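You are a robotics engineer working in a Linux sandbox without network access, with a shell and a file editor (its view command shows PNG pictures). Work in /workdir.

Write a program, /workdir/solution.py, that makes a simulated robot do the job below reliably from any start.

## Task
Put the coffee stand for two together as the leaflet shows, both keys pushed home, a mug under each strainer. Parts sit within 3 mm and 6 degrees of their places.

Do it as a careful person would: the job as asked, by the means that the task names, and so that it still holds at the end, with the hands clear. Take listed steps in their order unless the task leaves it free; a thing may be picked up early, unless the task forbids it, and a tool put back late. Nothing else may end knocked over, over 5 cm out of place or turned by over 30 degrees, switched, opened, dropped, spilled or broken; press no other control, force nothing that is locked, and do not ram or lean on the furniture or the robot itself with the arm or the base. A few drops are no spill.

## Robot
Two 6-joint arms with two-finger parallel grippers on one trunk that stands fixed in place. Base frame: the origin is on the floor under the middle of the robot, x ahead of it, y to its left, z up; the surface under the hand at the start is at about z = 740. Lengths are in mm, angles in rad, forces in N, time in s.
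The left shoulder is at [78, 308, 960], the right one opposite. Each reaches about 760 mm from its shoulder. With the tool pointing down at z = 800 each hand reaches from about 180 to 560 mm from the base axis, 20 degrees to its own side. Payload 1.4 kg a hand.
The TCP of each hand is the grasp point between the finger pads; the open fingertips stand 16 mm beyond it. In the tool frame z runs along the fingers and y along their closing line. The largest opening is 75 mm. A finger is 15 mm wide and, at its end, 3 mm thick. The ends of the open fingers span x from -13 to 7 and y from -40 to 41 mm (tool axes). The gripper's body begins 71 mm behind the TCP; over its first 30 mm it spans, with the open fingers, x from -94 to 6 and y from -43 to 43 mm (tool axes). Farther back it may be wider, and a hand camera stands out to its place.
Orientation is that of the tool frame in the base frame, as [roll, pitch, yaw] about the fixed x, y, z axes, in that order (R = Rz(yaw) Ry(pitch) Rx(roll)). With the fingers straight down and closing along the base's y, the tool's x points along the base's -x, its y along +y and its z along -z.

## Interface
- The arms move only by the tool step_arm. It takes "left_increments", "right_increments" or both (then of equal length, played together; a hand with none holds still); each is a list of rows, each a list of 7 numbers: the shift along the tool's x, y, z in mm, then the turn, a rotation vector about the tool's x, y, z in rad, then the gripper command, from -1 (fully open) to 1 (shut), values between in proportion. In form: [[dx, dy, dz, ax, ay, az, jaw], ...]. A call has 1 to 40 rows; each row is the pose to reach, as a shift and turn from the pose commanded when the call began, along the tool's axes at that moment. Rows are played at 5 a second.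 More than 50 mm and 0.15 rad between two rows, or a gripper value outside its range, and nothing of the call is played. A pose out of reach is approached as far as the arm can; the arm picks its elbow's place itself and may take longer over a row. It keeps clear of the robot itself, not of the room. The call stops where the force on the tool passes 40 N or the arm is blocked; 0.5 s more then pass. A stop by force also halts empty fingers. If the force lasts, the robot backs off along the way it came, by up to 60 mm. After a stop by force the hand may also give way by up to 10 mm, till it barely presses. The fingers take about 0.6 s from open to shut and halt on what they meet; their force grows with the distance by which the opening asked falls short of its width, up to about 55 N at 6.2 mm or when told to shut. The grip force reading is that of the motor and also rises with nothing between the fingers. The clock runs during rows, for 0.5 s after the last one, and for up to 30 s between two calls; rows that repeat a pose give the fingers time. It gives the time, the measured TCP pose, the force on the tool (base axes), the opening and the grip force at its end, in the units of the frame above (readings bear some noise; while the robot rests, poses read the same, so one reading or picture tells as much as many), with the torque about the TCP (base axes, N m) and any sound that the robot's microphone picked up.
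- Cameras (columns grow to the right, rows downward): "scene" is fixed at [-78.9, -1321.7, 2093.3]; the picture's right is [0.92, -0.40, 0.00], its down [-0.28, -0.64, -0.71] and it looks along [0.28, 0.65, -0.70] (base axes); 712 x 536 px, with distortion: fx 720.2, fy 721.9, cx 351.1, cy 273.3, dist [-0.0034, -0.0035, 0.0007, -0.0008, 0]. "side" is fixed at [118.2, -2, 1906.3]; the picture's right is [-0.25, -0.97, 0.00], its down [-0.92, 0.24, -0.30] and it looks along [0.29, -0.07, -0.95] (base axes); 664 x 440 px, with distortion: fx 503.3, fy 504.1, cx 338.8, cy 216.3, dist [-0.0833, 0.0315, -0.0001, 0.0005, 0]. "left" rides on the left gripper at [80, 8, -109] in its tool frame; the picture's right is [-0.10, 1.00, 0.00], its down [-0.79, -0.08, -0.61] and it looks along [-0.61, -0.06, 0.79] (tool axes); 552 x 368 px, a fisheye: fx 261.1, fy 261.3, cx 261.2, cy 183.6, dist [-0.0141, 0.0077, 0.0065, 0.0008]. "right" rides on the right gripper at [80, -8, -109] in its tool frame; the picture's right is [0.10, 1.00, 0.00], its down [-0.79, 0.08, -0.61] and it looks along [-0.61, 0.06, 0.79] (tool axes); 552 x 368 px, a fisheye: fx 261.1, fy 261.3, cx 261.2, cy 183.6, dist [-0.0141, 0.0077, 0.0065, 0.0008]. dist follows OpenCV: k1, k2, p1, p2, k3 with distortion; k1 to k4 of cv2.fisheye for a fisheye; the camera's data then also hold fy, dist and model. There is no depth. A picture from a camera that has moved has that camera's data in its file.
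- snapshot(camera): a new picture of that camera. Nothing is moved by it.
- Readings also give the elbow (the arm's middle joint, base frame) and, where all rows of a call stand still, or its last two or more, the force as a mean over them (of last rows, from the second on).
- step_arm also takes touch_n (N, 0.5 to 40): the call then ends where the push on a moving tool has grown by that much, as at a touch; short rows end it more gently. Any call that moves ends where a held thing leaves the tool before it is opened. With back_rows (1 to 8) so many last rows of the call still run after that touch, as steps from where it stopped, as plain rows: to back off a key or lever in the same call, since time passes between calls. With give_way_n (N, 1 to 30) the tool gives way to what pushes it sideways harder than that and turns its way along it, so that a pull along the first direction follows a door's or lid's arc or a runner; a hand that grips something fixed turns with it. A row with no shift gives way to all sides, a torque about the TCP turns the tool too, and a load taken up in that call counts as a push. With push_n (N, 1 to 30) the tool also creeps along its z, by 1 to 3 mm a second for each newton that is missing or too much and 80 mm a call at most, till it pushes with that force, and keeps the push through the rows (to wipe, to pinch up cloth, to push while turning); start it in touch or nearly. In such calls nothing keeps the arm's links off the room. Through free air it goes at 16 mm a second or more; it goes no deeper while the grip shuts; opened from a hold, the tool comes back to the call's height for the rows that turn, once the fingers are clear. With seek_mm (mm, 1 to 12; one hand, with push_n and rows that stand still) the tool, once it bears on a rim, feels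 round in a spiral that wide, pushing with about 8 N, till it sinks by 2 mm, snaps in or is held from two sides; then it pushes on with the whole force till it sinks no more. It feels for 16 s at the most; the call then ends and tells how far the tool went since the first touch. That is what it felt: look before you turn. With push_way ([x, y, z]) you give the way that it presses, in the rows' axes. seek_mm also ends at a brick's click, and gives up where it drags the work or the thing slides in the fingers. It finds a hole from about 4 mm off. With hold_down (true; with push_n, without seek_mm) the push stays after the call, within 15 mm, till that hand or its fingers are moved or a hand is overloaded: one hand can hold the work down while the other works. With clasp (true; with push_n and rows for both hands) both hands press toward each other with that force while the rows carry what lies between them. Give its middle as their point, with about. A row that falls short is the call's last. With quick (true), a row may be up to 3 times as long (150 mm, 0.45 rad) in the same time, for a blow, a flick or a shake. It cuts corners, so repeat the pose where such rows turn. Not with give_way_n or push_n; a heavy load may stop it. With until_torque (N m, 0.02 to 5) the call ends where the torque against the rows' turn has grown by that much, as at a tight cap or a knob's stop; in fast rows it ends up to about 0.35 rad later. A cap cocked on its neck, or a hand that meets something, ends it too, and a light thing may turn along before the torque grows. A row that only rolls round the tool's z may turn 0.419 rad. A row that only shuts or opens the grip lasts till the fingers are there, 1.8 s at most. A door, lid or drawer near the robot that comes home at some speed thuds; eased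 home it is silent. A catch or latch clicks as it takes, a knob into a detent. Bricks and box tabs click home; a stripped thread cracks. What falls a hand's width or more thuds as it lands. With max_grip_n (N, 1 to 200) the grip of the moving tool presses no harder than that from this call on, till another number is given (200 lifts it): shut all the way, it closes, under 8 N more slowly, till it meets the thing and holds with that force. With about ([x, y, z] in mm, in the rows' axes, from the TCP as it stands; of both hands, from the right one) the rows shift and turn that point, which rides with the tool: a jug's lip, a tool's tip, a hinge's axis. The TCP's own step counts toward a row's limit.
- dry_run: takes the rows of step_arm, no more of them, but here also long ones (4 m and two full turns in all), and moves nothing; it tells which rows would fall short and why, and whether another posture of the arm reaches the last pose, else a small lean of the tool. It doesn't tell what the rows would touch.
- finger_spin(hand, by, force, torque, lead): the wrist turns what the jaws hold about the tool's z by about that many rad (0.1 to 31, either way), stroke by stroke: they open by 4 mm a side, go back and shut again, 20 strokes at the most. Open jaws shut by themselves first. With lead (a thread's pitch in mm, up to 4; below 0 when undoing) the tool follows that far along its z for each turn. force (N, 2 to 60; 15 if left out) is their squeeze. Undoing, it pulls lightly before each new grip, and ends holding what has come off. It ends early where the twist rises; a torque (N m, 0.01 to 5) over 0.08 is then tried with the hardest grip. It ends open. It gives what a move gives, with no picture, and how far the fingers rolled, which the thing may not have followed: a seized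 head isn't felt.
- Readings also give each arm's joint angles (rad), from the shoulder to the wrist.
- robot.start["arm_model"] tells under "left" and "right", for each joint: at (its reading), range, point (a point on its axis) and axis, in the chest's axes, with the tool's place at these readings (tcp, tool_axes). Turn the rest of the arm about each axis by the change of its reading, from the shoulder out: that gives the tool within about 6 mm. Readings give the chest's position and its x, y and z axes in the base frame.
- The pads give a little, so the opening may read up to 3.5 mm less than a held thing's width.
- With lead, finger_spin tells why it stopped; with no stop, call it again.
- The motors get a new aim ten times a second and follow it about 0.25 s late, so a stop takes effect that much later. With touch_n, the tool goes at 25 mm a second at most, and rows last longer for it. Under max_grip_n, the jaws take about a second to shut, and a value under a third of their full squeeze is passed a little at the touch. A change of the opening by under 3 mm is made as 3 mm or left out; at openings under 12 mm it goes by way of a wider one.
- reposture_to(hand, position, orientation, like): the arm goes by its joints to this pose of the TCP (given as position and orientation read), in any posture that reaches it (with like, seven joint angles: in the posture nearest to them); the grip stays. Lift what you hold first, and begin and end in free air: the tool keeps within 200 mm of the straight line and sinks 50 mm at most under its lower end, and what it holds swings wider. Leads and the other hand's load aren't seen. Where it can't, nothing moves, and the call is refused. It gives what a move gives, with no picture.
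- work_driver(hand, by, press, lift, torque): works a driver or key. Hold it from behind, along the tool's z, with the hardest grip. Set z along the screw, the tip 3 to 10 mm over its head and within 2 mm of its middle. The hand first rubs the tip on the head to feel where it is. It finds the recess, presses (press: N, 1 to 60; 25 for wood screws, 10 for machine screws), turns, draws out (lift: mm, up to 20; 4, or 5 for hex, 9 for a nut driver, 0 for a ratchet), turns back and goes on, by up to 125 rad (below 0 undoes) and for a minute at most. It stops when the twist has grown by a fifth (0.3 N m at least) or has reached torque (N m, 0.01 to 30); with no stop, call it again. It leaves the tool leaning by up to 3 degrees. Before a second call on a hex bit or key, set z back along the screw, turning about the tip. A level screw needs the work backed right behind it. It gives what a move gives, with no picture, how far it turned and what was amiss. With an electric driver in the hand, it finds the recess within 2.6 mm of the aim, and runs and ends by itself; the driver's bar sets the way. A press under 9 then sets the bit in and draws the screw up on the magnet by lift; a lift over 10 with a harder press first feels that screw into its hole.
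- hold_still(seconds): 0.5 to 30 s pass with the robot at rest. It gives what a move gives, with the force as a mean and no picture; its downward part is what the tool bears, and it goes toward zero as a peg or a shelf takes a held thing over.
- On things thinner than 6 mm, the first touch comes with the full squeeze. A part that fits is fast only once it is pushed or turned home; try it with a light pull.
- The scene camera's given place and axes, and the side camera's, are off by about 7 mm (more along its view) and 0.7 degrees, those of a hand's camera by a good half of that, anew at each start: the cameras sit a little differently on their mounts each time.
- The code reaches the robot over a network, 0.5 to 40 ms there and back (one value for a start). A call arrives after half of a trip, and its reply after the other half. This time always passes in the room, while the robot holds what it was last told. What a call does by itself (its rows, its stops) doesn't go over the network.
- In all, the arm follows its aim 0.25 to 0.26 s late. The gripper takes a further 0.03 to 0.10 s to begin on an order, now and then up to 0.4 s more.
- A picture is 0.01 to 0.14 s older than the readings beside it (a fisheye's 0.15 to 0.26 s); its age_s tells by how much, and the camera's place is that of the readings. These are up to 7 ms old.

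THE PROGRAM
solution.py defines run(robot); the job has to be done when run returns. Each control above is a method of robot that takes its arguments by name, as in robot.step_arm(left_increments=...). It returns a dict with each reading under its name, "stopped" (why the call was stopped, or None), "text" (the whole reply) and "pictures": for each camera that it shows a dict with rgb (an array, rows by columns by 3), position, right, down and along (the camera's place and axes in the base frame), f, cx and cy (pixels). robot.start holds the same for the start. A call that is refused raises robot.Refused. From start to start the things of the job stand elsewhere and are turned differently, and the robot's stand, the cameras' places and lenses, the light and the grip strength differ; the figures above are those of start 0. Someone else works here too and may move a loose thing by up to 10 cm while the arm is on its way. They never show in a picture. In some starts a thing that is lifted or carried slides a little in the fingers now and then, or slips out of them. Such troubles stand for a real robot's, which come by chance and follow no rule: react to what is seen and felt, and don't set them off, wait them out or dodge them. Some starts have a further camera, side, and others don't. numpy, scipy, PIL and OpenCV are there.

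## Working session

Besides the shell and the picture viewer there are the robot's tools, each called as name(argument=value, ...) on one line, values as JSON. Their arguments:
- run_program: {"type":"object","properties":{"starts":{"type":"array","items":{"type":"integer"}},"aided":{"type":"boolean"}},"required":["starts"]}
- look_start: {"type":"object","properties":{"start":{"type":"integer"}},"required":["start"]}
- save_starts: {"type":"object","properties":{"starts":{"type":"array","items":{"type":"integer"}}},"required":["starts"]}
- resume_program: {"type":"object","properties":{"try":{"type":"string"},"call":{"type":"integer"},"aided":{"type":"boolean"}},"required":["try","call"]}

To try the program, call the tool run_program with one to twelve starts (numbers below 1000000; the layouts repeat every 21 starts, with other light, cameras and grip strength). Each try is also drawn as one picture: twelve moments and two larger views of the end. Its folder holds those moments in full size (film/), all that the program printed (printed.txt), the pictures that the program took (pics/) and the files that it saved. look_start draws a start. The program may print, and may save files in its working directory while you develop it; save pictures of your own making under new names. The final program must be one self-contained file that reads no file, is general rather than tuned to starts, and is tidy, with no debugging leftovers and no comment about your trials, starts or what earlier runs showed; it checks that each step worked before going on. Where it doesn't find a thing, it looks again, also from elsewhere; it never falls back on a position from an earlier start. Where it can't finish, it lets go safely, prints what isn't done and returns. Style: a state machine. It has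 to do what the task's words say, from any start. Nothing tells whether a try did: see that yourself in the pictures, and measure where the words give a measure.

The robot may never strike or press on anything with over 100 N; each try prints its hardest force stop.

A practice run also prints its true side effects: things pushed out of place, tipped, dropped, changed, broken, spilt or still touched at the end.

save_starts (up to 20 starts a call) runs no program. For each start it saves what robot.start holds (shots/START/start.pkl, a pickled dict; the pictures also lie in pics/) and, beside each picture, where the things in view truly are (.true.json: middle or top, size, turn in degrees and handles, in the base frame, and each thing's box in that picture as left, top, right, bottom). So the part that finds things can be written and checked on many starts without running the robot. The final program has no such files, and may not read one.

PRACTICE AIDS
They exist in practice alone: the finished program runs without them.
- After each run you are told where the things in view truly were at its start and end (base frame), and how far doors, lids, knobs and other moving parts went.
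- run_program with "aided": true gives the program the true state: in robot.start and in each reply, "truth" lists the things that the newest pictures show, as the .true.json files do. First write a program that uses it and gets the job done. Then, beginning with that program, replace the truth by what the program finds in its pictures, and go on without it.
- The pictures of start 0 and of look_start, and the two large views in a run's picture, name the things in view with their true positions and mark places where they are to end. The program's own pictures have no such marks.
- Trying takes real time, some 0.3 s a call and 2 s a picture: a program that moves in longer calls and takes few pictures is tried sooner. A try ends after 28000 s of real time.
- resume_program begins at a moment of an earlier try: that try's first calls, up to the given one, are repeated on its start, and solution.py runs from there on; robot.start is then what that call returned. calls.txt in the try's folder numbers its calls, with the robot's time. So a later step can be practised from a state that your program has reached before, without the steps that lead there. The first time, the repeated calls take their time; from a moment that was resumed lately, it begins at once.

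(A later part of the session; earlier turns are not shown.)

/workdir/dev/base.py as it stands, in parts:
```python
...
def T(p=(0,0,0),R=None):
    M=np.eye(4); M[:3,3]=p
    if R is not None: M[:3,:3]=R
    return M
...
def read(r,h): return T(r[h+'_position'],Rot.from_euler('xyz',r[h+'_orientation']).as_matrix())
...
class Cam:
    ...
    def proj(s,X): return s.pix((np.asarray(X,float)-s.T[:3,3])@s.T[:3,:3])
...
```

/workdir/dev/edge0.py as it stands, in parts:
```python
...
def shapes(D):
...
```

View /workdir/tmp/a.png

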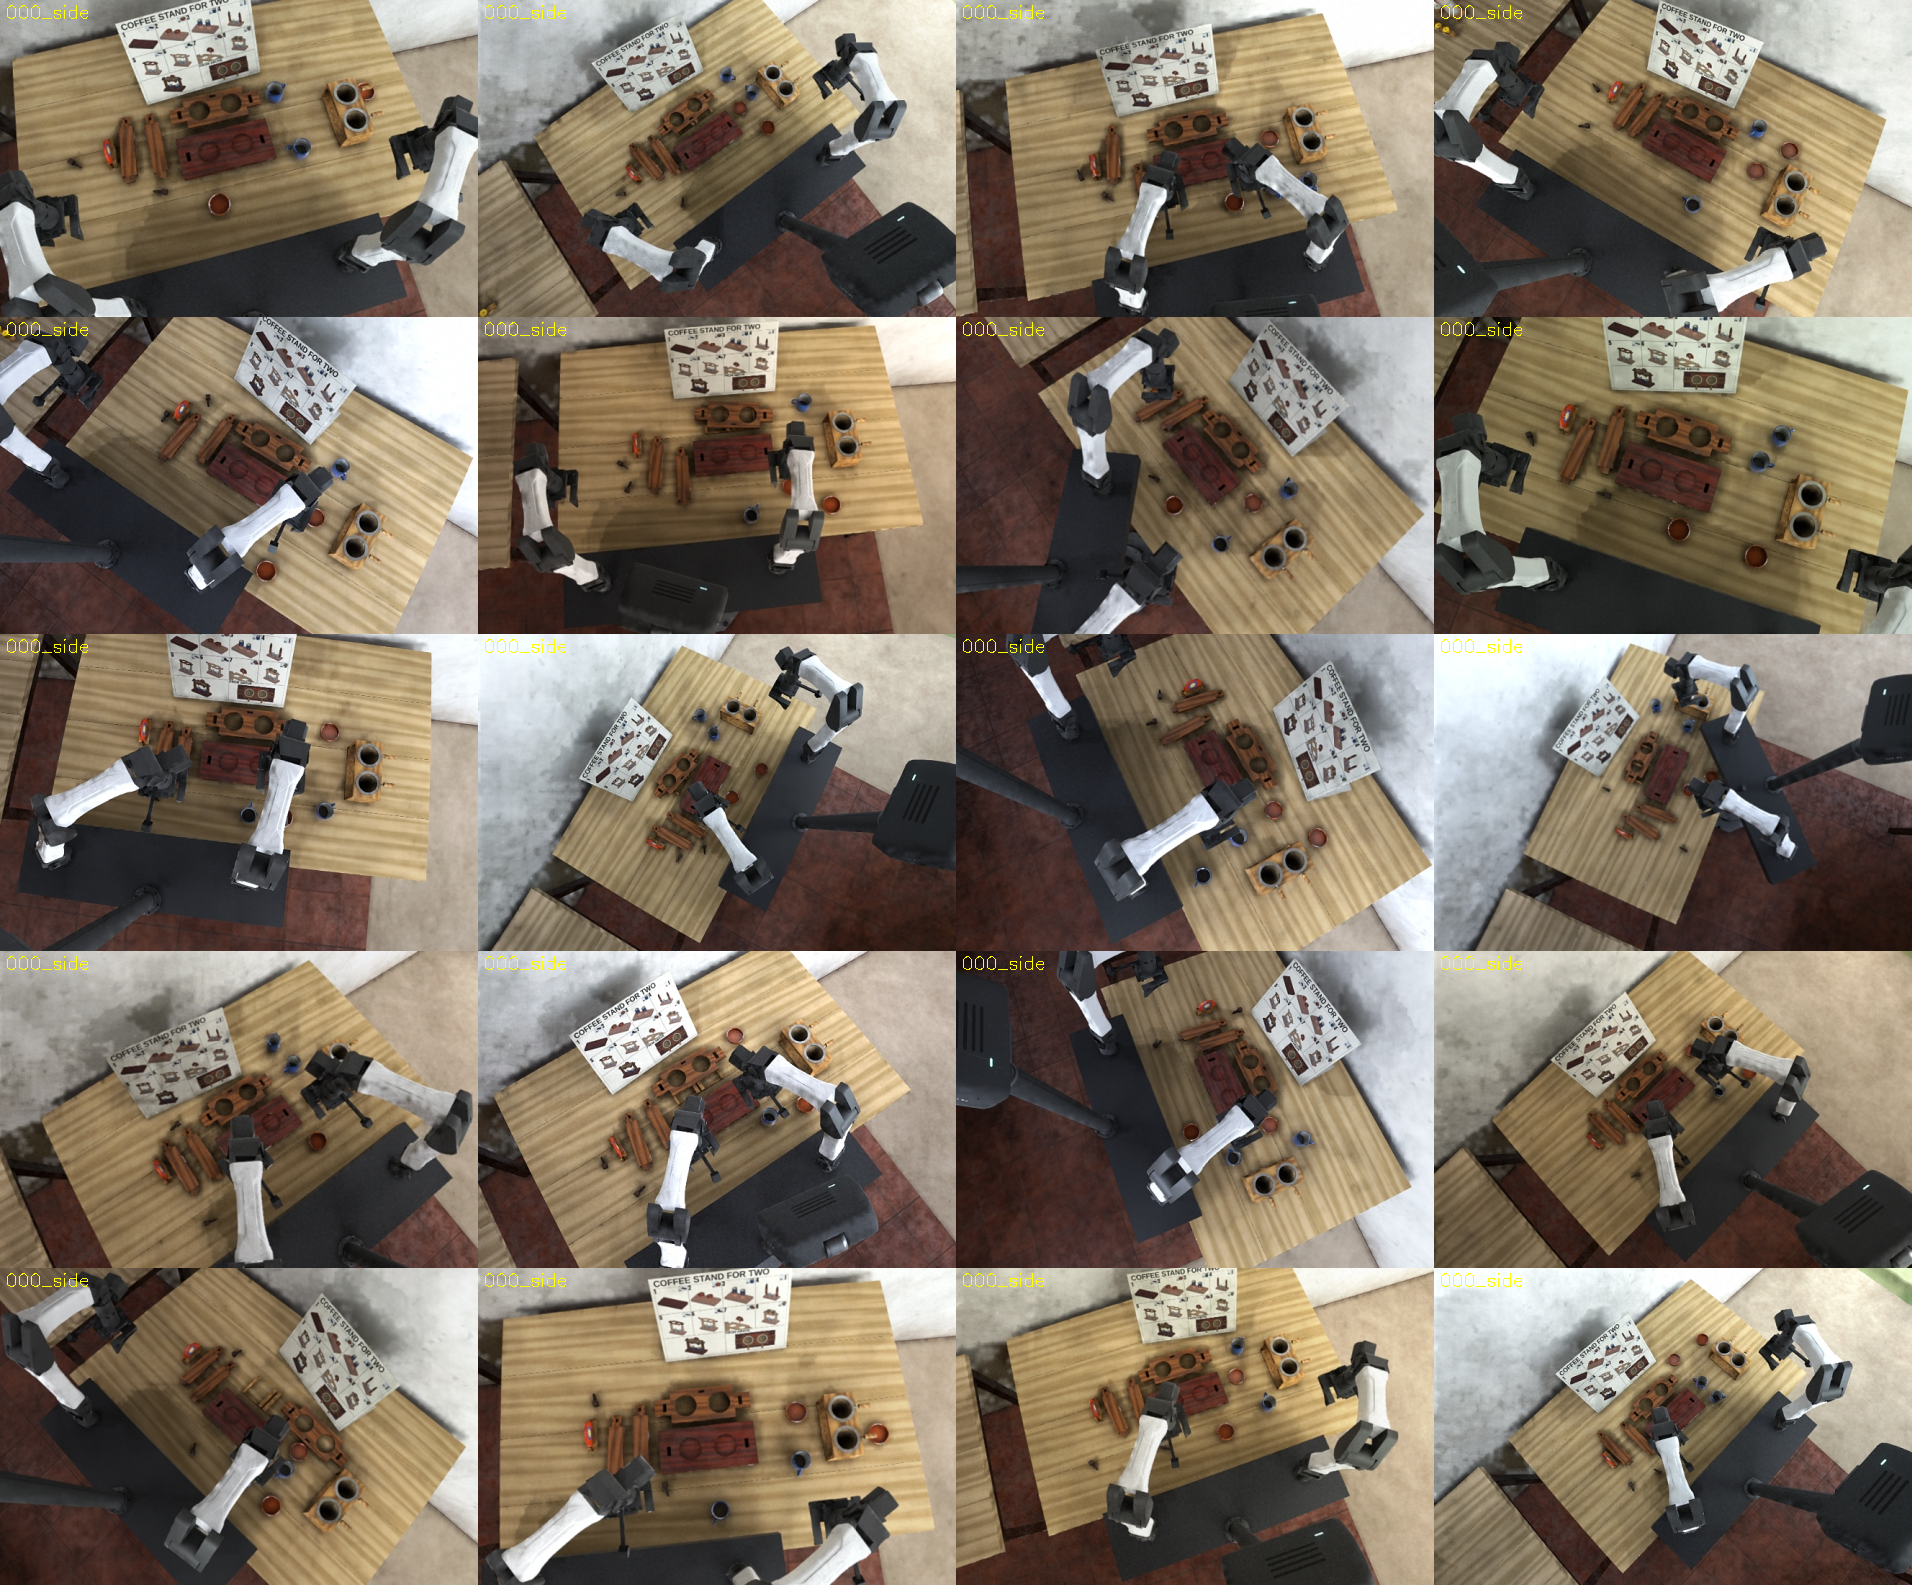

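View /workdir/tmp/b.png

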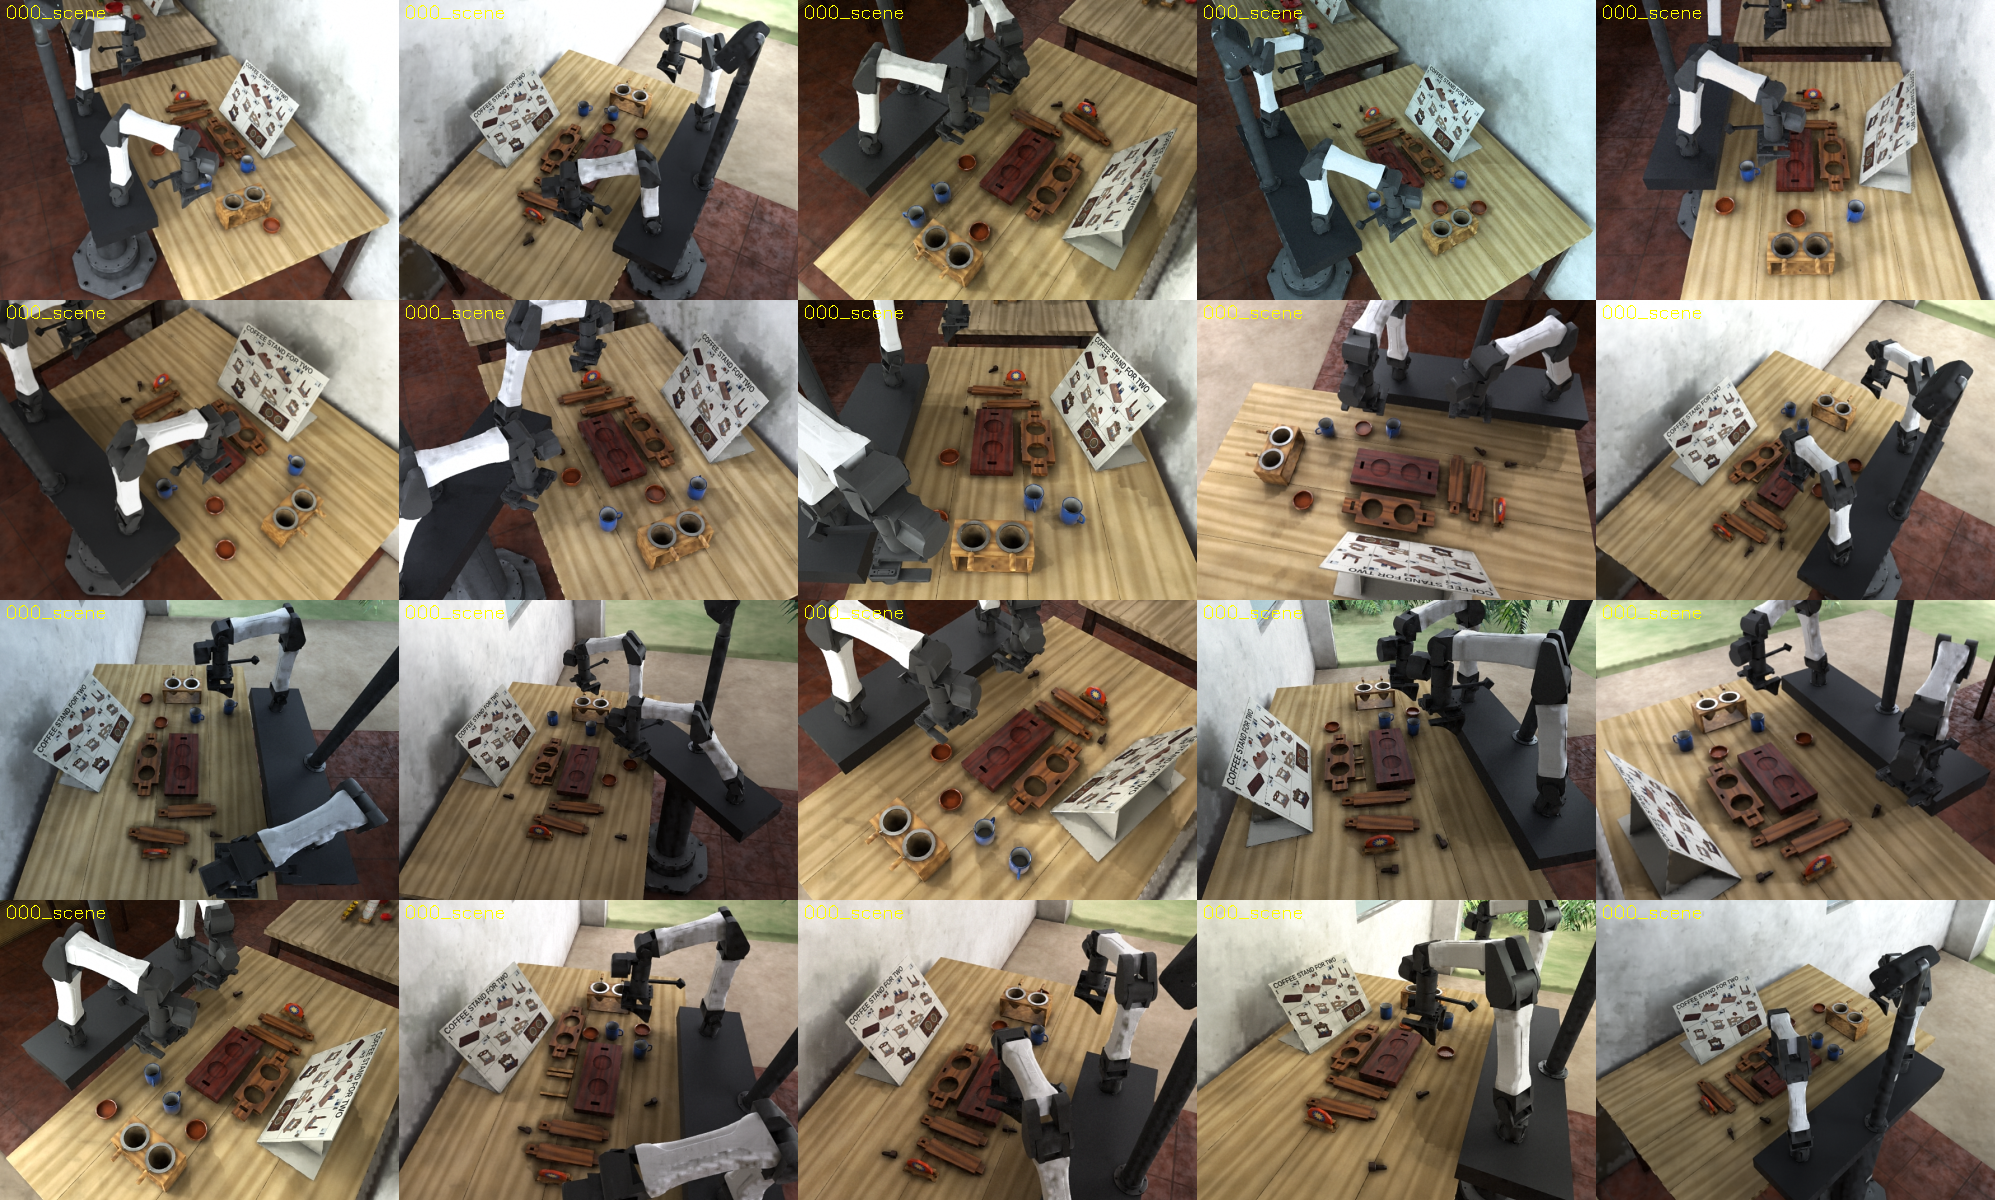

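```bash
cd /workdir/dev && python3 cal3.py; python3 - <<'E'
import pickle
D,names,poses,Ts=pickle.load(open('/workdir/tmp/cal2.pkl','rb'))
print({k:round(v,1) for k,v in D.items()})
s=pickle.load(open('/workdir/shots/0/start.pkl','rb'))
print(s.keys()); print({k:v for k,v in s['pictures']['left'].items() if k!='rgb'}); print(s['text'][:1500])
E
tail -60 /workdir/runs/007_start12/printed.txt | cut -c1-260
```

```text
left ['off', 'cam'] [2.48 1.94 1.36 0.52 0.33 0.28]
     {'off': [1.3, 0.8, -1.4, 2.0, -1.4, -3.4], 'cam': [-1.3, -0.7, 1.4, 0.1, 0.2, -0.4]}
left ['off', 'cam', 'base'] [1.08 1.56 0.6  0.39 0.28 0.18]
     {'off': [0.4, 1.2, 0.0, 1.1, -1.9, -3.9], 'cam': [-1.5, -0.4, 0.9, 0.1, 0.4, -0.2], 'base': [4.8, 2.6, 1.2, 0.5, -0.9, 0.4]}
left ['off', 'cam', 'scale'] [1.38 1.71 1.42 0.51 0.3  0.31]
left ['off', 'cam', 'grav'] [1.81 1.75 1.31 0.53 0.24 0.29]
left ['off', 'cam', 'sign'] [2.49 1.87 1.38 0.5  0.21 0.28]
left ['off', 'cam', 'dir'] [2.   1.8  1.36 0.51 0.35 0.28]
left ['off', 'cam', 'grav', 'sign'] [1.86 1.77 1.3  0.53 0.22 0.28]
left ['off', 'cam', 'base', 'grav'] [1.05 1.53 0.56 0.41 0.2  0.17]
left ['off', 'cam', 'base', 'grav', 'sign'] [1.01 1.54 0.58 0.4  0.2  0.17]
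left ['off', 'cam', 'base', 'grav', 'sign', 'scale'] [0.87 1.43 0.62 0.4  0.17 0.16]
left ['off', 'cam', 'base', 'grav', 'sign', 'scale', 'dir'] [0.91 1.52 0.62 0.32 0.15 0.16]
     {'off': [0.5, 0.2, -0.2, 1.3, -2.0, -4.0], 'cam': [-1.6, -1.7, 1.9, -0.0, 0.3, -0.1], 'base': [3.1, 2.8, 2.0, 0.4, -1.1, 0.5], 'grav': [-0.0, 0.1, -0.1, 1.1, 1.7, -0.2], 'sign': [0.0, 0.2, -0.2, 0.1, -0.3, 0.2], 'scale': [0.0, -0.5, 0.6, 0.8, 0.2, 0.0], 'dir': [-0.0, 0.0, -0.0, -0.1, -0.2, 0.0]}
right ['off', 'cam'] [5.94 4.05 2.41 0.26 0.32 0.21]
     {'off': [0.0, -2.1, 4.3, -5.8, 0.6, -1.7], 'cam': [-1.4, 5.5, -2.0, -0.1, -0.5, 0.9]}
right ['off', 'cam', 'base'] [0.6  1.27 1.11 0.24 0.26 0.16]
     {'off': [-0.1, 0.1, -0.1, -3.5, 1.1, -1.8], 'cam': [-1.3, 0.8, 0.8, -0.1, -0.4, 0.9], 'base': [-15.8, -1.9, 1.5, -0.4, -0.2, -0.1]}
right ['off', 'cam', 'scale'] [3.18 2.12 2.51 0.25 0.43 0.56]
right ['off', 'cam', 'grav'] [4.79 4.21 2.2  0.28 0.36 0.18]
right ['off', 'cam', 'sign'] [5.97 3.99 2.39 0.29 0.24 0.18]
right ['off', 'cam', 'dir'] [5.71 3.96 2.42 0.27 0.32 0.23]
right ['off', 'cam', 'grav', 'sign'] [4.79 4.23 2.19 0.27 0.36 0.18]
right ['off', 'cam', 'base', 'grav'] [0.48 1.16 0.99 0.23 0.2  0.14]
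right ['off', 'cam', 'base', 'grav', 'sign'] [0.48 1.18 0.98 0.23 0.18 0.14]
right ['off', 'cam', 'base', 'grav', 'sign', 'scale'] [0.46 1.18 0.79 0.23 0.15 0.15]
right ['off', 'cam', 'base', 'grav', 'sign', 'scale', 'dir'] [0.44 1.   0.82 0.23 0.16 0.15]
     {'off': [-0.1, -1.1, -0.2, -3.0, 1.0, -1.7], 'cam': [-1.2, 0.0, 1.3, -0.3, -0.4, 0.8], 'base': [-15.9, -2.2, -0.7, -0.4, -0.2, -0.1], 'grav': [-0.0, 0.2, -0.0, 0.3, 1.2, 0.0], 'sign': [-0.0, -1.1, -0.2, 0.1, -0.1, 0.1], 'scale': [0.0, -0.9, 0.3, 0.0, -0.2, -0.0], 'dir': [-0.1, 0.0, 0.0, 0.0, -0.0, 0.0]}
{'b_rx': np.float64(56.0), 'b_rr': np.float64(36.5), 'b_mx': np.float64(125.1), 'b_mw': np.float64(6.2), 'b_ml': np.float64(15.3), 't_bx': np.float64(105.1), 't_tw': np.float64(25.9), 't_hx': np.float64(56.0), 't_hr': np.float64(36.8), 't_sx': np.float64(125.1), 't_sw': np.float64(6.4), 't_sl': np.float64(15.4), 't_cy': np.float64(42.5), 't_cw': np.float64(4.0), 't_cl': np.float64(10.4), 't_cx': np.float64(-0.1), 't_hy': np.float64(0.2), 'p_s0': np.float64(20.2), 'p_s1': np.float64(194.9), 'p_lw': np.float64(6.0), 'p_ll': np.float64(15.4), 'p_lc': np.float64(1.7), 'p_lcx': np.float64(0.9), 'p_lcy': np.float64(1.1), 'p_uw': np.float64(6.0), 'p_ul': np.float64(15.3), 'p_uc': np.float64(3.0), 'p_ucx': np.float64(1.7), 'p_ucy': np.float64(2.1), 'p_h0': np.float64(209.5), 'p_h1': np.float64(222.8), 'p_hw': np.float64(4.3), 'k_h': np.float64(15.8), 'k_w': np.float64(4.1), 'k_z0': np.float64(0.2), 'k_z1': np.float64(12.0), 'k_c': np.float64(8.5), 'k_tw': np.float64(2.2), 'k_t0': np.float64(-0.1), 'k_t1': np.float64(7.3), 'k_z2': np.float64(11.8), 'c_z0': np.float64(15.8), 'c_z1': np.float64(38.7), 'c_x2': np.float64(26.1), 'c_z2': np.float64(56.5), 'c_x3': np.float64(2.3), 'c_x0': np.float64(40.1), 'd_r0': np.float64(33.6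), 'd_r1': np.float64(34.9), 'd_ri': np.float64(31.5), 'm_r0': np.float64(27.2), 'm_r1': np.float64(27.4), 'm_ri': np.float64(24.9), 'm_h0': np.float64(14.0), 'm_h1': np.float64(52.0), 'm_hx': np.float64(50.0), 'm_hw': np.float64(3.0), 's_ri': np.float64(31.6), 's_z0': np.float64(74.8), 's_z1': np.float64(78.4), 's_h0': np.float64(50.1), 's_hr': np.float64(5.4), 's_hz': np.float64(75.3), 's_hz1': np.float64(74.5), 's_ro': np.float64(41.7), 's_h1': np.float64(83.4)}
dict_keys(['stopped', 'text', 'clock', 'left_position', 'left_orientation', 'left_contact_force', 'left_moment', 'left_finger_gap', 'left_gripper_force', 'left_joint angles', 'left_elbow', 'right_position', 'right_orientation', 'right_contact_force', 'right_moment', 'right_finger_gap', 'right_gripper_force', 'right_joint angles', 'right_elbow', 'chest position', 'chest axes', 'pictures', 'arm_model'])
{'position': array([ 207.3,  428.6, 1075.6]), 'right': array([0.0996, 0.995 , 0.0094]), 'down': array([ 0.7883, -0.0847,  0.6094]), 'along': array([ 0.6071, -0.0532, -0.7927]), 'f': 261.1, 'cx': 261.2, 'cy': 183.6, 'fy': 261.3, 'dist': array([-0.0141,  0.0077,  0.0065,  0.0008]), 'model': 'fisheye', 'age_s': 0.237}
clock: 0.0
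left_position: [287.4, 422.1, 966.3]
left_orientation: [3.131, -0.002, 3.14]
left_contact_force: [0.8, 0.1, -0.4]
left_moment: [0.04, 0.03, 0.01]
left_finger_gap: 74.9
left_gripper_force: 0.1
left_joint angles: [-0.417, 0.096, 0.0, 1.778, 1.264, 1.581, -0.419]
left_elbow: [101.8, 318.0, 1223.1]
right_position: [227.8, -496.8, 1011.5]
right_orientation: [-3.129, 0.0, 3.138]
right_contact_force: [0.6, -0.2, 0.5]
right_moment: [-0.01, -0.01, 0.01]
right_finger_gap: 74.9
right_gripper_force: 0.1
right_joint angles: [-0.744, 0.063, 0.0, 1.635, 1.436, 1.58, -0.74]
right_elbow: [87.2, -325.0, 1223.0]
chest position: [-0.1, -0.1, 959.9]
chest axes: [[1.0, -0.0004, 0.0], [0.0004, 1.0, 0.0], [0.0, 0.0, 1.0]]
servo 2 5 [-0.576  0.272 -1.814  0.045  0.085  0.014]
servo 3 0 [-0.653  1.689  1.332 -0.063 -0.187 -0.078]
servo 3 1 [-0.853  0.689 -0.668  0.045  0.085 -0.101]
servo 3 2 [ 0.547 -0.311 -0.768  0.026  0.03  -0.106]
servo 3 3 [ 0.147 -1.111 -0.268 -0.082 -0.009  0.352]
servo 3 4 [ 0.247 -0.811 -0.268 -0.062  0.104 -0.164]
servo 3 5 [ 0.147  0.089 -0.468  0.045  0.085 -0.216]
before [-1.174 -0.173 -1.673 -0.163  0.156 -0.075]
dither 0.7 [-0.774 -0.173 -1.573 -0.017  0.073 -0.098] [-0.041  0.003  0.347 -0.294 -0.066  0.028]
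before [-0.074 -0.273  0.027  0.071 -0.001 -0.212]
dither 0.5 [-0.974  0.527 -1.273  0.188  0.095 -0.041] [-0.041 -0.031  0.295 -0.11   0.119  0.066]
before [-0.274  0.627  1.027 -0.202 -0.361 -0.219]
dither 0.7 [-0.574  0.927  0.227 -0.173  0.099 -0.189] [ 0.213 -0.197  0.182  0.009 -0.37   0.256]
before [-0.074  1.427  0.227  0.218  0.265  0.016]
dither 0.5 [-1.074  0.327 -1.673 -0.017  0.072  0.017] [-0.001 -0.083  0.479 -0.331 -0.03  -0.037]
0.0 37.8
press 765 [ 5.8   -1.8    5.    -0.365 -0.199  0.668] [ 0.425 -0.548 -1.271  1.488 -0.047 -0.308] [-0.6, -0.2, 1.0] [0.0, 0.01, 0.0] None
press 755 [ 6.6   -1.6    5.7   -0.195 -0.016  0.612] [ 0.553 -0.73  -1.62   2.243 -0.104 -0.127] [-2.0, 0.3, 5.5] [-0.01, 0.01, 0.03] None
press 750 [ 6.6   -1.4   10.3   -0.233 -0.123  0.497] [ 0.593 -2.137 -1.605  3.507 -0.156  0.023] [-4.8, 1.3, 12.7] [0.06, 0.14, 0.03] None
press 745 [ 6.6   -1.4   14.8   -0.272 -0.231  0.497] [ 0.574 -3.518 -1.592  4.764 -0.122  0.02 ] [-7.6, 4.8, 23.3] [0.03, 0.2, 0.04] None
press 740 [ 5.9   -1.5   18.7   -0.179 -0.265  0.44 ] [ 0.408 -4.798 -1.534  6.017  0.015 -0.027] [-11.3, 7.2, 33.1] [0.05, 0.31, 0.04] None
STOP stopped in row 2 (left hand): the force on the tool passed its limit at 45 N (the readings are from after the stop); the commanded pose is now the measured one
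press 735 [0. 0. 0. 0. 0. 0.] [0. 0. 0. 0. 0. 0.] [-2.1, 1.9, 8.3] [0.05, 0.13, 0.02] stopped in row 2 (left hand): the force on the tool passed its limit at 45 N (the readings are from after the stop); the commanded pose is now the measured one
press 730 [ 4.     0.5   30.4    0.238  0.133  0.416] [ 0.471 -8.654 -1.594 10.478  0.08   0.108] [-4.0, 2.8, 10.8] [0.01, 0.14, -0.01] None
press 725 [ 4.     0.5   35.4    0.238  0.133  0.416] [  0.471 -10.224  -1.582  12.035   0.08    0.108] [-3.3, 1.6, 11.1] [0.08, 0.13, 0.0] None
press 720 [ 4.     0.5   40.4    0.238  0.133  0.416] [  0.471 -11.805  -1.537  13.572   0.08    0.108] [-3.4, 1.3, 12.3] [0.05, 0.11, -0.02] None
press 730 [ 4.     0.5   30.5    0.238  0.133  0.416] [ 0.471 -8.682 -1.598 10.51   0.08   0.108] [-2.8, 0.9, 9.9] [0.06, 0.12, 0.02] None
press 740 [ 2.7    1.4   24.9    0.383  0.385  0.33 ] [ 0.507 -6.989 -1.625  9.123  0.003  0.206] [-0.6, 0.4, -1.1] [-0.02, -0.01, -0.02] None
press 750 [ 5.    -0.    26.     0.105  0.059  0.359] [ 0.561 -6.65  -2.198  8.93  -0.051  0.204] [-0.4, -0.1, -0.8] [-0.05, -0.04, 0.02] None
press 790 [ 3.7    0.7   25.8    0.183  0.275  0.359] [ 0.566 -5.207 -3.244  8.76  -0.102  0.182] [0.6, 0.8, -1.5] [0.0, 0.01, -0.01] None
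clock: 89.3
left_position: [305.4, 149.2, 803.5]
left_orientation: [-3.142, 0.523, 2.801]
left_contact_force: [0.4, -0.1, 0.6]
left_moment: [0.01, 0.02, 0.0]
left_finger_gap: 0.0
left_gripper_force: 0.1
left_joint angles: [0.59, 0.079, 0.0, 2.578, -0.026, 1.693, 0.216]
left_elbow: [93.9, 277.0, 1223.2]
left hand out of reach, approached as far as the arm can: row 4 (row 4: the arm would meet the robot's body; short by 6.0 mm and 0.0 rad)
right_position: [401.6, -400.9, 1016.7]
right_orientation: [-3.14, 0.52, 3.14]
right_contact_force: [0.1, 0.1, 0.3]
right_moment: [-0.01, -0.01, -0.01]
right_finger_gap: 74.9
right_gripper_force: 0.1
right_joint angles: [-0.326, 0.026, 0.0, 1.689, 0.927, 1.414, -0.283]
right_elbow: [85.8, -309.1, 1224.0]
left joints allow a turn about the tool's z of: [2.443, 0.0]
chest position: [0.2, -0.1, 959.9]
chest axes: [[1.0, 0.0, 0.0], [0.0, 1.0, 0.0], [0.0, 0.0, 1.0]]
stops so far: 1, the hardest at 45 N
after [0. 0. 0. 0. 0. 0.] [0.2, -1.2, 1.0]
up [-1.7    1.5   -3.1    0.171  0.304 -0.081] [0.6, 0.5, -1.5]
jaw -1 74.5 0.1
jaw -0.5 56.5 0.0
jaw 0 37.4 0.2
jaw 0.5 18.4 0.0
jaw 0.8 6.8 0.1
jaw 1 0.0 39.3
```

```bash
mkdir -p /workdir/src && cd /workdir/src && cat > a_geometry.py <<'E'
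"""Puts the coffee stand for two together, in the order that its leaflet shows.

The parts are known by their shapes. Their outlines are fitted to the pictures, and a Kalman filter draws from
these fits where the parts are and how far the arms and cameras are off their readings. A planner picks the
grasps, with a set-down or a hand-over where one grasp can't take a part to its place. A state machine carries
the plan out and checks every step. Lengths are in mm; poses are 4 x 4 matrices, often in stacks.
"""
import heapq
import itertools
from dataclasses import dataclass
from functools import cached_property

import cv2
import numpy as np
from scipy.spatial import ConvexHull
from scipy.spatial.transform import Rotation

HANDS = ("left", "right")
OTHER = {"left": "right", "right": "left"}
TABLE = 740.0
X, Y, Z = 0, 1, 2
RANDOM = np.random.default_rng(0)


# ---------------------------------------------------------------------------------------------------- poses

def pose(place=(0, 0, 0), axes=np.eye(3)):
    place, axes = np.asarray(place, float), np.asarray(axes, float)
    matrix = np.zeros(np.broadcast_shapes(place.shape[:-1], axes.shape[:-2]) + (4, 4))
    matrix[..., :3, :3], matrix[..., :3, 3], matrix[..., 3, 3] = axes, place, 1
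    return matrix


def rotation(axis, angle):
    i, j = (axis + 1) % 3, (axis + 2) % 3
    matrix = np.zeros(np.shape(angle) + (3, 3))
    matrix[..., axis, axis] = 1
    matrix[..., i, i] = matrix[..., j, j] = np.cos(angle)
    matrix[..., j, i], matrix[..., i, j] = np.sin(angle), -np.sin(angle)
    return matrix


def shift(x=0, y=0, z=0):
    return pose(np.stack(np.broadcast_arrays(x, y, z), -1))


def turn(axis, degrees):
    return pose(axes=rotation(axis, np.radians(degrees)))


def inverse(matrix):
    axes = matrix[..., :3, :3].swapaxes(-1, -2)
    return pose(-(axes @ matrix[..., :3, 3:])[..., 0], axes)


def carry(matrix, points):
    """The points as each pose of the stack places them."""
    return np.asarray(points, float) @ matrix[..., :3, :3].swapaxes(-1, -2) + matrix[..., None, :3, 3]


def from_twist(twist):
    twist = np.array(twist, float)
    return pose(twist[..., :3], Rotation.from_rotvec(twist[..., 3:]).as_matrix())


def to_twist(matrix):
    return np.concatenate([matrix[..., :3, 3], Rotation.from_matrix(matrix[..., :3, :3]).as_rotvec()], -1)


def adjoint(matrix):
    """Turns a small twist about a frame's own axes into one about the base frame's."""
    axes, result = matrix[:3, :3], np.zeros((6, 6))
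    result[:3, :3] = result[3:, 3:] = axes
    result[:3, 3:] = np.cross(matrix[:3, 3], axes.T).T
    return result


def apart(first, second):
    """The distance and the angle, in degrees, between two poses."""
    step = inverse(first) @ second
    cosine = (np.trace(step[..., :3, :3], axis1=-2, axis2=-1) - 1) / 2
    return length(step[..., :3, 3]), np.degrees(np.arccos(cosine.clip(-1, 1)))


def length(vectors):
    return np.linalg.norm(vectors, axis=-1)


def unit(vectors):
    return vectors / np.maximum(length(vectors), 1e-9)[..., None]


def spread(millimetres, degrees):
    return np.r_[np.broadcast_to(millimetres, 3), np.radians(np.broadcast_to(degrees, 3))]


def grid(*ranges):
    return [values.ravel() for values in np.meshgrid(*ranges, indexing="ij")]


def flat(poses):
    return poses.reshape(-1, 4, 4)


# ----------------------------------------------------------------------------------------------------- arms

WAIST = {"left": np.array([60.0, 300, 960]), "right": np.array([60.0, -300, 960])}
LOWEST = np.array([-2.5, -1.536, 0.24, -1.536, -1.536, -2.059])
HIGHEST = np.array([2.5, 2.059, 3.054, 1.536, 1.536, 2.059])
SHOULDER, UPPER_ARM, FOREARM, WRIST_LINK = 20.0, 264.0, np.array([245.0, 0, 60]), 74.0
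FLANGE = np.array([[0, 0, 1.0], [0, 1, 0], [-1, 0, 0]])
WRIST_TO_TCP = np.array([44, 0, 166.3])


def forward(hand, angles):
    """The tool's pose at these joint angles, and a point on each joint's axis with that axis."""
    waist, shoulder, elbow, pitch, yaw, roll = np.moveaxis(angles, -1, 0)
    plane = rotation(Z, waist)
    at_shoulder = WAIST[hand] + SHOULDER * plane[..., X]
    at_elbow = at_shoulder + UPPER_ARM * (plane @ rotation(Y, shoulder))[..., Z]
    at_pitch = at_elbow + plane @ rotation(Y, shoulder + elbow - np.pi / 2) @ FOREARM
    link = plane @ rotation(Y, shoulder + elbow + pitch - np.pi / 2)
    at_wrist = at_pitch + WRIST_LINK * link[..., X]
    axes = link @ rotation(Z, yaw) @ rotation(X, roll) @ FLANGE
    points = [np.broadcast_to(WAIST[hand], at_wrist.shape), at_shoulder, at_elbow, at_pitch, at_wrist, at_wrist]
    directions = [plane[..., Z], plane[..., Y], plane[..., Y], plane[..., Y], link[..., Z], axes[..., Z]]
    return pose(at_wrist + axes @ WRIST_TO_TCP, axes), np.stack(points, -2), np.stack(directions, -2)


def backward(hand, tools):
    """The joint angles for these tool poses, and the room left to the nearest limit (below 0: out of reach)."""
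    wrist = tools[..., :3, 3] - tools[..., :3, :3] @ WRIST_TO_TCP - WAIST[hand]
    waist = np.arctan2(wrist[..., Y], wrist[..., X])
    axes = rotation(Z, -waist) @ tools[..., :3, :3] @ FLANGE.T
    slope = np.arctan2(-axes[..., 2, 0], axes[..., 0, 0])
    yaw, roll = np.arcsin(axes[..., 1, 0].clip(-1, 1)), np.arctan2(-axes[..., 1, 2], axes[..., 1, 1])
    out = length(wrist[..., :2]) - SHOULDER - WRIST_LINK * np.cos(slope)
    up = wrist[..., Z] + WRIST_LINK * np.sin(slope)
    span, forearm = np.hypot(out, up), length(FOREARM)
    bend = np.arccos(((span ** 2 - UPPER_ARM ** 2 - forearm ** 2) / (2 * UPPER_ARM * forearm)).clip(-1, 1))
    shoulder = np.arctan2(out, up) - np.arctan2(forearm * np.sin(bend), UPPER_ARM + forearm * np.cos(bend))
    elbow = bend + np.arctan2(FOREARM[Z], FOREARM[X])
    angles = np.stack([waist, shoulder, elbow, slope - shoulder - elbow + np.pi / 2, yaw, roll], -1)
    room = np.minimum(angles - LOWEST, HIGHEST - angles)
    room[..., 2] = np.minimum(room[..., 2], (UPPER_ARM + forearm - span) / 60)
    return angles, room.min(-1)


def gravity_torques(points, directions, tool, load):
    """The torque, in N m, that the links and a load (kg, place) put on each joint."""
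    masses = [(1.3, (points[1] + points[2]) / 2, 2), (1.0, (points[2] + points[3]) / 2, 3), (0.45, points[3], 3),
              (0.4, points[4], 4), (0.7, carry(tool, [[-40, 0, -110]])[0], 6), (*load, 6)]
    torques = np.zeros(6)
    for mass, place, joints in masses:
        torques[:joints] += (np.cross(place - points, [0, 0, -9.81e-3 * mass]) * directions).sum(1)[:joints]
    return torques


def pointing(place, yaw=0, pitch=0, roll=0):
    """The tool at a place: fingers down, swung up by pitch toward the direction yaw, and rolled about them."""
    return pose(place) @ turn(Z, yaw) @ turn(Y, 180 - np.asarray(pitch)) @ turn(Z, roll)

E
cat > b_shapes.py <<'E'

# --------------------------------------------------------------------------------------------------- shapes

def oblong(half_x, half_y, z, x=0, y=0):
    return np.array([[x + a * half_x, y + b * half_y, z] for a, b in ((-1, -1), (1, -1), (1, 1), (-1, 1))], float)


def circle(radius, z, x=0, y=0, corners=40):
    angles = np.arange(corners) * 2 * np.pi / corners
    return np.c_[x + radius * np.cos(angles), y + radius * np.sin(angles), np.full(corners, z)]


def box(x, y, z):
    return np.array(list(itertools.product(x, y, z)), float)


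def loft(*sections):
    return np.vstack(sections)


def rod(start, end, radius, corners=12):
    axis = unit(np.subtract(end, start).astype(float))
    across = unit(np.cross(axis, [0.6, 0.64, 0.48]))
    ring = circle(radius, 0, corners=corners)[:, :2] @ np.array([across, np.cross(axis, across)])
    return loft(ring + start, ring + end)


def faces(corners):
    return np.unique(ConvexHull(corners).equations.round(5), axis=0)


class Bore:
    """A hole that is cut from a rim into a shape, along a vector; it is blind or goes through."""

    def __init__(self, rim, way, through=True):
        way = np.array(way, float)
        beyond = unit(way) * 200
        self.faces = faces(loft(rim - beyond, rim + way + beyond * through))
        self.rims = [(rim, -unit(way)), (rim + way, unit(way))][:1 + through]


class Shape:
    """Convex solids, each with its colour, less some bores. It knows its edges, distances and lines of sight."""

    def __init__(self, solids, bores=()):
        self.colours = [colour for colour, _ in solids]
        self.solids = [corners for _, corners in solids]
        self.faces = [faces(corners) for corners in self.solids]
        self.bores = bores
        self.corners = np.vstack(self.solids)
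        self.low, self.high = self.corners.min(0), self.corners.max(0)
        self.middle, self.radius = (self.low + self.high) / 2, length(self.high - self.low) / 2

    def creases(self):
        """Every edge: its ends, the normals of its two faces and the solid that it belongs to."""
        for index, corners in enumerate(self.solids):
            hull = ConvexHull(corners)
            for face, neighbours in enumerate(hull.neighbors):
                for corner, other in enumerate(neighbours):
                    normals = hull.equations[[face, other], :3]
                    if other > face and normals[0] @ normals[1] < 0.99999:
                        yield *corners[np.delete(hull.simplices[face], corner)], *normals, index
        for bore in self.bores:
            for rim, normal in bore.rims:
                for start, end in zip(rim, np.roll(rim, 1, 0)):
                    yield start, end, normal, unit(np.cross(normal, start - end)) * np.sign(
                        np.cross(normal, start - end) @ (rim.mean(0) - start)), 0

    @cached_property
    def edges(self):
        """Points along the edges, about 1.5 mm apart."""
        rows = []
        for start, end, first, second, solid in self.creases():
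            count = max(1, round(length(end - start) / 1.5))
            step = (end - start) / count
            rows += [np.r_[start + (k + 0.5) * step, step, first, second, solid] for k in range(count)]
        rows = np.array(rows)
        rows = rows[self.distance(rows[:, :3] + 0.2 * unit(rows[:, 6:9] + rows[:, 9:12])) > 0.05]
        colours = np.array([COLOUR_INDEX[colour] for colour in self.colours])[rows[:, 12].astype(int)]
        return Edges(rows[:, :3], rows[:, 3:6], rows[:, 6:9], rows[:, 9:12], colours)

    @cached_property
    def skin(self):
        """Points on the edges and faces, about 7 mm apart, that stand for the shape in tests for collisions."""
        lattice = np.stack(grid(*[np.linspace(a, b, int((b - a) / 8) + 2) for a, b in zip(self.low, self.high)]), 1)
        points = loft(self.edges.points, lattice[self.distance(lattice) < 0.1])
        return points[np.sort(np.unique(np.round(points / 7), axis=0, return_index=True)[1])]

    def distance(self, points):
        """The signed distance of points from the shape; it errs on the short side."""
        def beyond(planes):
            return (points @ planes[:, :3].T + planes[:, 3]).max(-1)

        result = np.min([beyond(planes) for planes in self.faces], 0)
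        for bore in self.bores:
            result = np.maximum(result, -beyond(bore.faces))
        return result

    def hides(self, eye, points, swell):
        """Which points the shape, grown by swell, hides from the eye."""
        def passage(planes, growth):
            speed = (points - eye) @ planes[:, :3].T
            share = (growth - planes[:, :3] @ eye - planes[:, 3]) / np.where(speed == 0, 1e-12, speed)
            return np.where(speed < 0, share, 0).max(1), np.where(speed >= 0, share, 1).min(1)

        hidden = np.zeros(len(points), bool)
        gaps = [passage(bore.faces, -swell) for bore in self.bores]
        for planes in self.faces:
            enters, leaves = passage(planes, swell)
            blocked = enters < leaves
            for opens, closes in gaps:
                blocked &= (opens > enters) | (closes < leaves)
            hidden |= blocked
        return hidden


@dataclass
class Edges:
    points: np.ndarray
    steps: np.ndarray
    first: np.ndarray
    second: np.ndarray
    colours: np.ndarray

    def __getitem__(self, chosen):
        return Edges(*(values[chosen] for values in vars(self).values()))

    def __len__(self):
        return len(self.points)


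COLOURS = {name: None for name in "table teak rosewood ebony blue clay red steel pine cloth paper robot".split()}
COLOUR_INDEX = {name: index for index, name in enumerate(COLOURS)}

SIDES = (-1, 1)
CUP_X, POST_X, CREST_Y = 56.0, 125.0, 42.5
BASE = Shape(
    [("rosewood", box((-155, 155), (-70, 70), (0, 33)))],
    [Bore(circle(36.5, 33, side * CUP_X), (0, 0, -3), through=False) for side in SIDES]
    + [Bore(oblong(6.3, 15.4, 33, side * POST_X), (0, 0, -21), through=False) for side in SIDES])
BOARD = Shape(
    [("teak", box((-105, 105), (-55, 55), (0, 14))), ("teak", box((-158, 158), (-26, 26), (0, 14)))],
    [Bore(circle(37, 14, side * CUP_X), (0, 0, -14)) for side in SIDES]
    + [Bore(oblong(6.5, 15.5, 14, side * POST_X), (0, 0, -14)) for side in SIDES]
    + [Bore(oblong(10.5, 4.3, 14, 0, CREST_Y), (0, 0, -14))])
POST = Shape(
    [("teak", box((-9, 9), (-25, 25), (20, 195))),
     ("teak", loft(oblong(5, 14, 0), oblong(6, 15, 1.7), oblong(6, 15, 20))),
     ("teak", loft(oblong(6, 15, 195), oblong(6, 15, 231), oblong(4.2, 13, 234)))],
    [Bore(np.array([[6, -4.3, 209], [6, 4.3, 209], [6, 4.3, 223], [6, -4.3, 223]]), (-12, 0, 0))])
KEY = Shape(
    [("ebony", box((-24, -8), (-9, 9), (0, 20))),
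     ("ebony", loft(box((-8, 15.5), (-4, 4), (0, 12)), box([24], (-2.2, 2.2), (0, 7.3))))])
CREST = Shape(
    [("red", loft(*[box((-x, x), (-4, 4), [z]) for x, z in ((40, 16), (40, 38.7), (26, 56.5), (2, 64))])),
     ("red", box((-10, 10), (-4, 4), (0, 16)))])
DISH = Shape([("clay", loft(circle(33.6, 0), circle(35, 16)))], [Bore(circle(31.5, 16), (0, 0, -13), through=False)])
MUG = Shape(
    [("blue", loft(circle(27.2, 0), circle(27.5, 62))), ("blue", rod((27, 0, 51), (44, 0, 49), 3)),
     ("blue", rod((47, 0, 47), (47, 0, 21), 3)), ("blue", rod((44, 0, 19), (27, 0, 15), 3))],
    [Bore(circle(25, 62), (0, 0, -59), through=False)])
STRAINER = Shape(
    [("steel", loft(circle(42, 75), circle(42, 78.4))), ("pine", rod((0, -52, 84), (0, -86, 84), 6, 16)),
     ("cloth", loft(circle(33, 75, corners=20), circle(8, 0, corners=20)))],
    [Bore(circle(31.6, 78.4), (0, 0, -3.4), through=False)])
E
cat > /workdir/dev/ov.py <<'E'
import sys,pickle; sys.path.insert(0,'/workdir/dev')
import numpy as np,cv2
from base import Cam
log=pickle.load(open('/workdir/runs/005_start12/log.pkl','rb'));D,names,poses,Ts=pickle.load(open('/workdir/tmp/cal2.pkl','rb'))
def crop(i,M,pts,segs,size=90,out=480):
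    """virtual pinhole close-up of picture i around local point pts, with local segments drawn"""
    c=Cam(log[i][3]);c.T=Ts[i];p=M[:3,:3]@pts+M[:3,3];z=p-c.T[:3,3];d=np.linalg.norm(z);z/=d;x=np.cross(z,[0,0,1.]);x/=np.linalg.norm(x);y=np.cross(z,x)
    g=(np.arange(out)-out/2)/out*size;W=p+g[None,:,None]*x+g[:,None,None]*y
    im=cv2.remap(c.rgb,c.proj(W).astype('f4'),None,cv2.INTER_CUBIC);im=np.ascontiguousarray((255*(im/220).clip(0,1)**.7).astype('u1')[...,::-1])
    for P in segs:
        w=P@M[:3,:3].T+M[:3,3]-c.T[:3,3];u=np.c_[w@x,w@y]/(w@z)[:,None]*d/size*out+out/2
        for a in u: cv2.circle(im,tuple((a*16).round().astype(int)),10,(0,255,0),-1,cv2.LINE_AA,4)
    cv2.putText(im,str(i),(5,18),0,.6,(0,255,255));return im
def sheet(ims,cols,f='/workdir/tmp/a.png'):
    while len(ims)%cols: ims.append(ims[0]*0)
    cv2.imwrite(f,np.vstack([np.hstack(ims[i:i+cols]) for i in range(0,len(ims),cols)]))
if __name__=='__main__':
    for i,l in enumerate(log): print(i,l[0],l[1],Ts[i][:3,3].round())
    for n,M in zip(names,poses): print(n,M[:3,3].round(1))
E
cd /workdir && python3 dev/ov.py | tr '\n' ';'
```

```text
0 key left [281. 311. 900.];1 key left [272. 457. 814.];2 key left [240. 225. 786.];3 key left [337. 225. 829.];4 key left [275. 394. 865.];5 key left [261. 240. 854.];6 postfoot left [369. 233. 916.];7 postfoot left [356.  97. 804.];8 postfoot left [356. 358. 802.];9 postfoot left [276. 209. 829.];10 posttop left [621. 203. 914.];11 posttop left [496. 350. 807.];12 posttop left [467. 160. 812.];13 posttop left [607. 339. 859.];14 crest left [489. 408. 942.];15 crest left [510. 236. 848.];16 crest left [380. 355. 851.];17 crest left [449. 499. 852.];18 crest left [550. 310. 930.];19 base left [428.  85. 957.];20 base left [403. 238. 815.];21 base left [305.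 112. 815.];22 base left [466. 196. 881.];23 board left [603. 157. 921.];24 board left [508. -32. 811.];25 board left [465. 144. 809.];26 board left [563. 278. 828.];27 dish right [ 270. -184.  902.];28 dish right [ 304. -309.  799.];29 dish right [261. -49. 851.];30 dish right [ 261. -266.  858.];31 dish right [ 230. -124.  875.];32 mug right [ 581. -224.  958.];33 mug right [ 468. -376.  852.];34 mug right [ 435. -183.  853.];35 mug right [ 597. -377.  909.];36 mug right [ 480. -279.  909.];37 cone right [ 378. -479. 1046.];38 cone right [ 376. -296.  906.];39 cone right [ 302. -594.  917.];40 cone right [ 272. -425.  924.];41 cone right [ 423. -375.  982.];42 base right [ 460.  -89. 1029.];43 base right [ 237. -124.  861.];44 base right [ 465. -270.  870.];45 base right [316.  31. 947.];46 board right [ 555.  -93. 1003.];47 board right [417.  18. 837.];48 board right [ 581. -277.  850.];mug [ 589.7 -271.8  740.2];mug [ 713.6 -264.3  740.2];dish [ 288.7 -166.5  740. ];dish [ 438.  -262.5  740.1];crest [530.5 381.9 744. ];base [445.   -0.9 739.9];post [383.2 222.3 749.1];post [387.2 318.  748.8];cone [ 411.8 -427.2  767. ];cone [ 506.9 -427.1  766.9];board [600.2  -0.8 752. ];key [276.6 328.6 740. ];key [650.6 255.4 739.9];
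```

```bash
cd /workdir && cat > tmp/t.py <<'E'
import sys;sys.path.insert(0,'dev')
from ov import *
exec(open('src/a_geometry.py').read()+open('src/b_shapes.py').read())
RACK=Shape([("pine",box((-100,100),(-55,55),(90,102))),("pine",box((-100,-88),(-55,55),(0,90))),("pine",box((88,100),(-55,55),(0,90)))])
HOLD=Shape([("pine",box((-45,45),(-15,15),(0,20)))])
def vis(S,M,i):
    e=S.edges;eye=carry(inverse(M),[Ts[i][:3,3]])[0];v=unit(eye-e.points);f1=(v*e.first).sum(1);f2=(v*e.second).sum(1)
    p=e.points[((f1>0)!=(f2>0))|((np.minimum(f1,f2)>0)&((e.first*e.second).sum(1)<.5))];return p[~S.hides(eye,p,-.3)]
ims=[]
for i in (32,35,36): ims.append(crop(i,poses[0],np.array([10,0,30]),[vis(MUG,poses[0],i)],120))
M=shift(459.4,-427.2,740)
for i in (37,38,39,40,41): ims.append(crop(i,M,np.array([0,-10,70]),[vis(RACK,M,i)[::2]]+[carry(inverse(M)@poses[k],vis(STRAINER,poses[k],i))[::2] for k in (8,9)],260))
M=poses[4]@shift(z=-4)
for i in (14,15,16,17): ims.append(crop(i,M,np.array([0,0,25]),[vis(HOLD,M,i),vis(CREST,poses[4],i)+[0,0,4]],140))
sheet(ims,4)
E
python3 tmp/t.py
```

```text
(no output)
```

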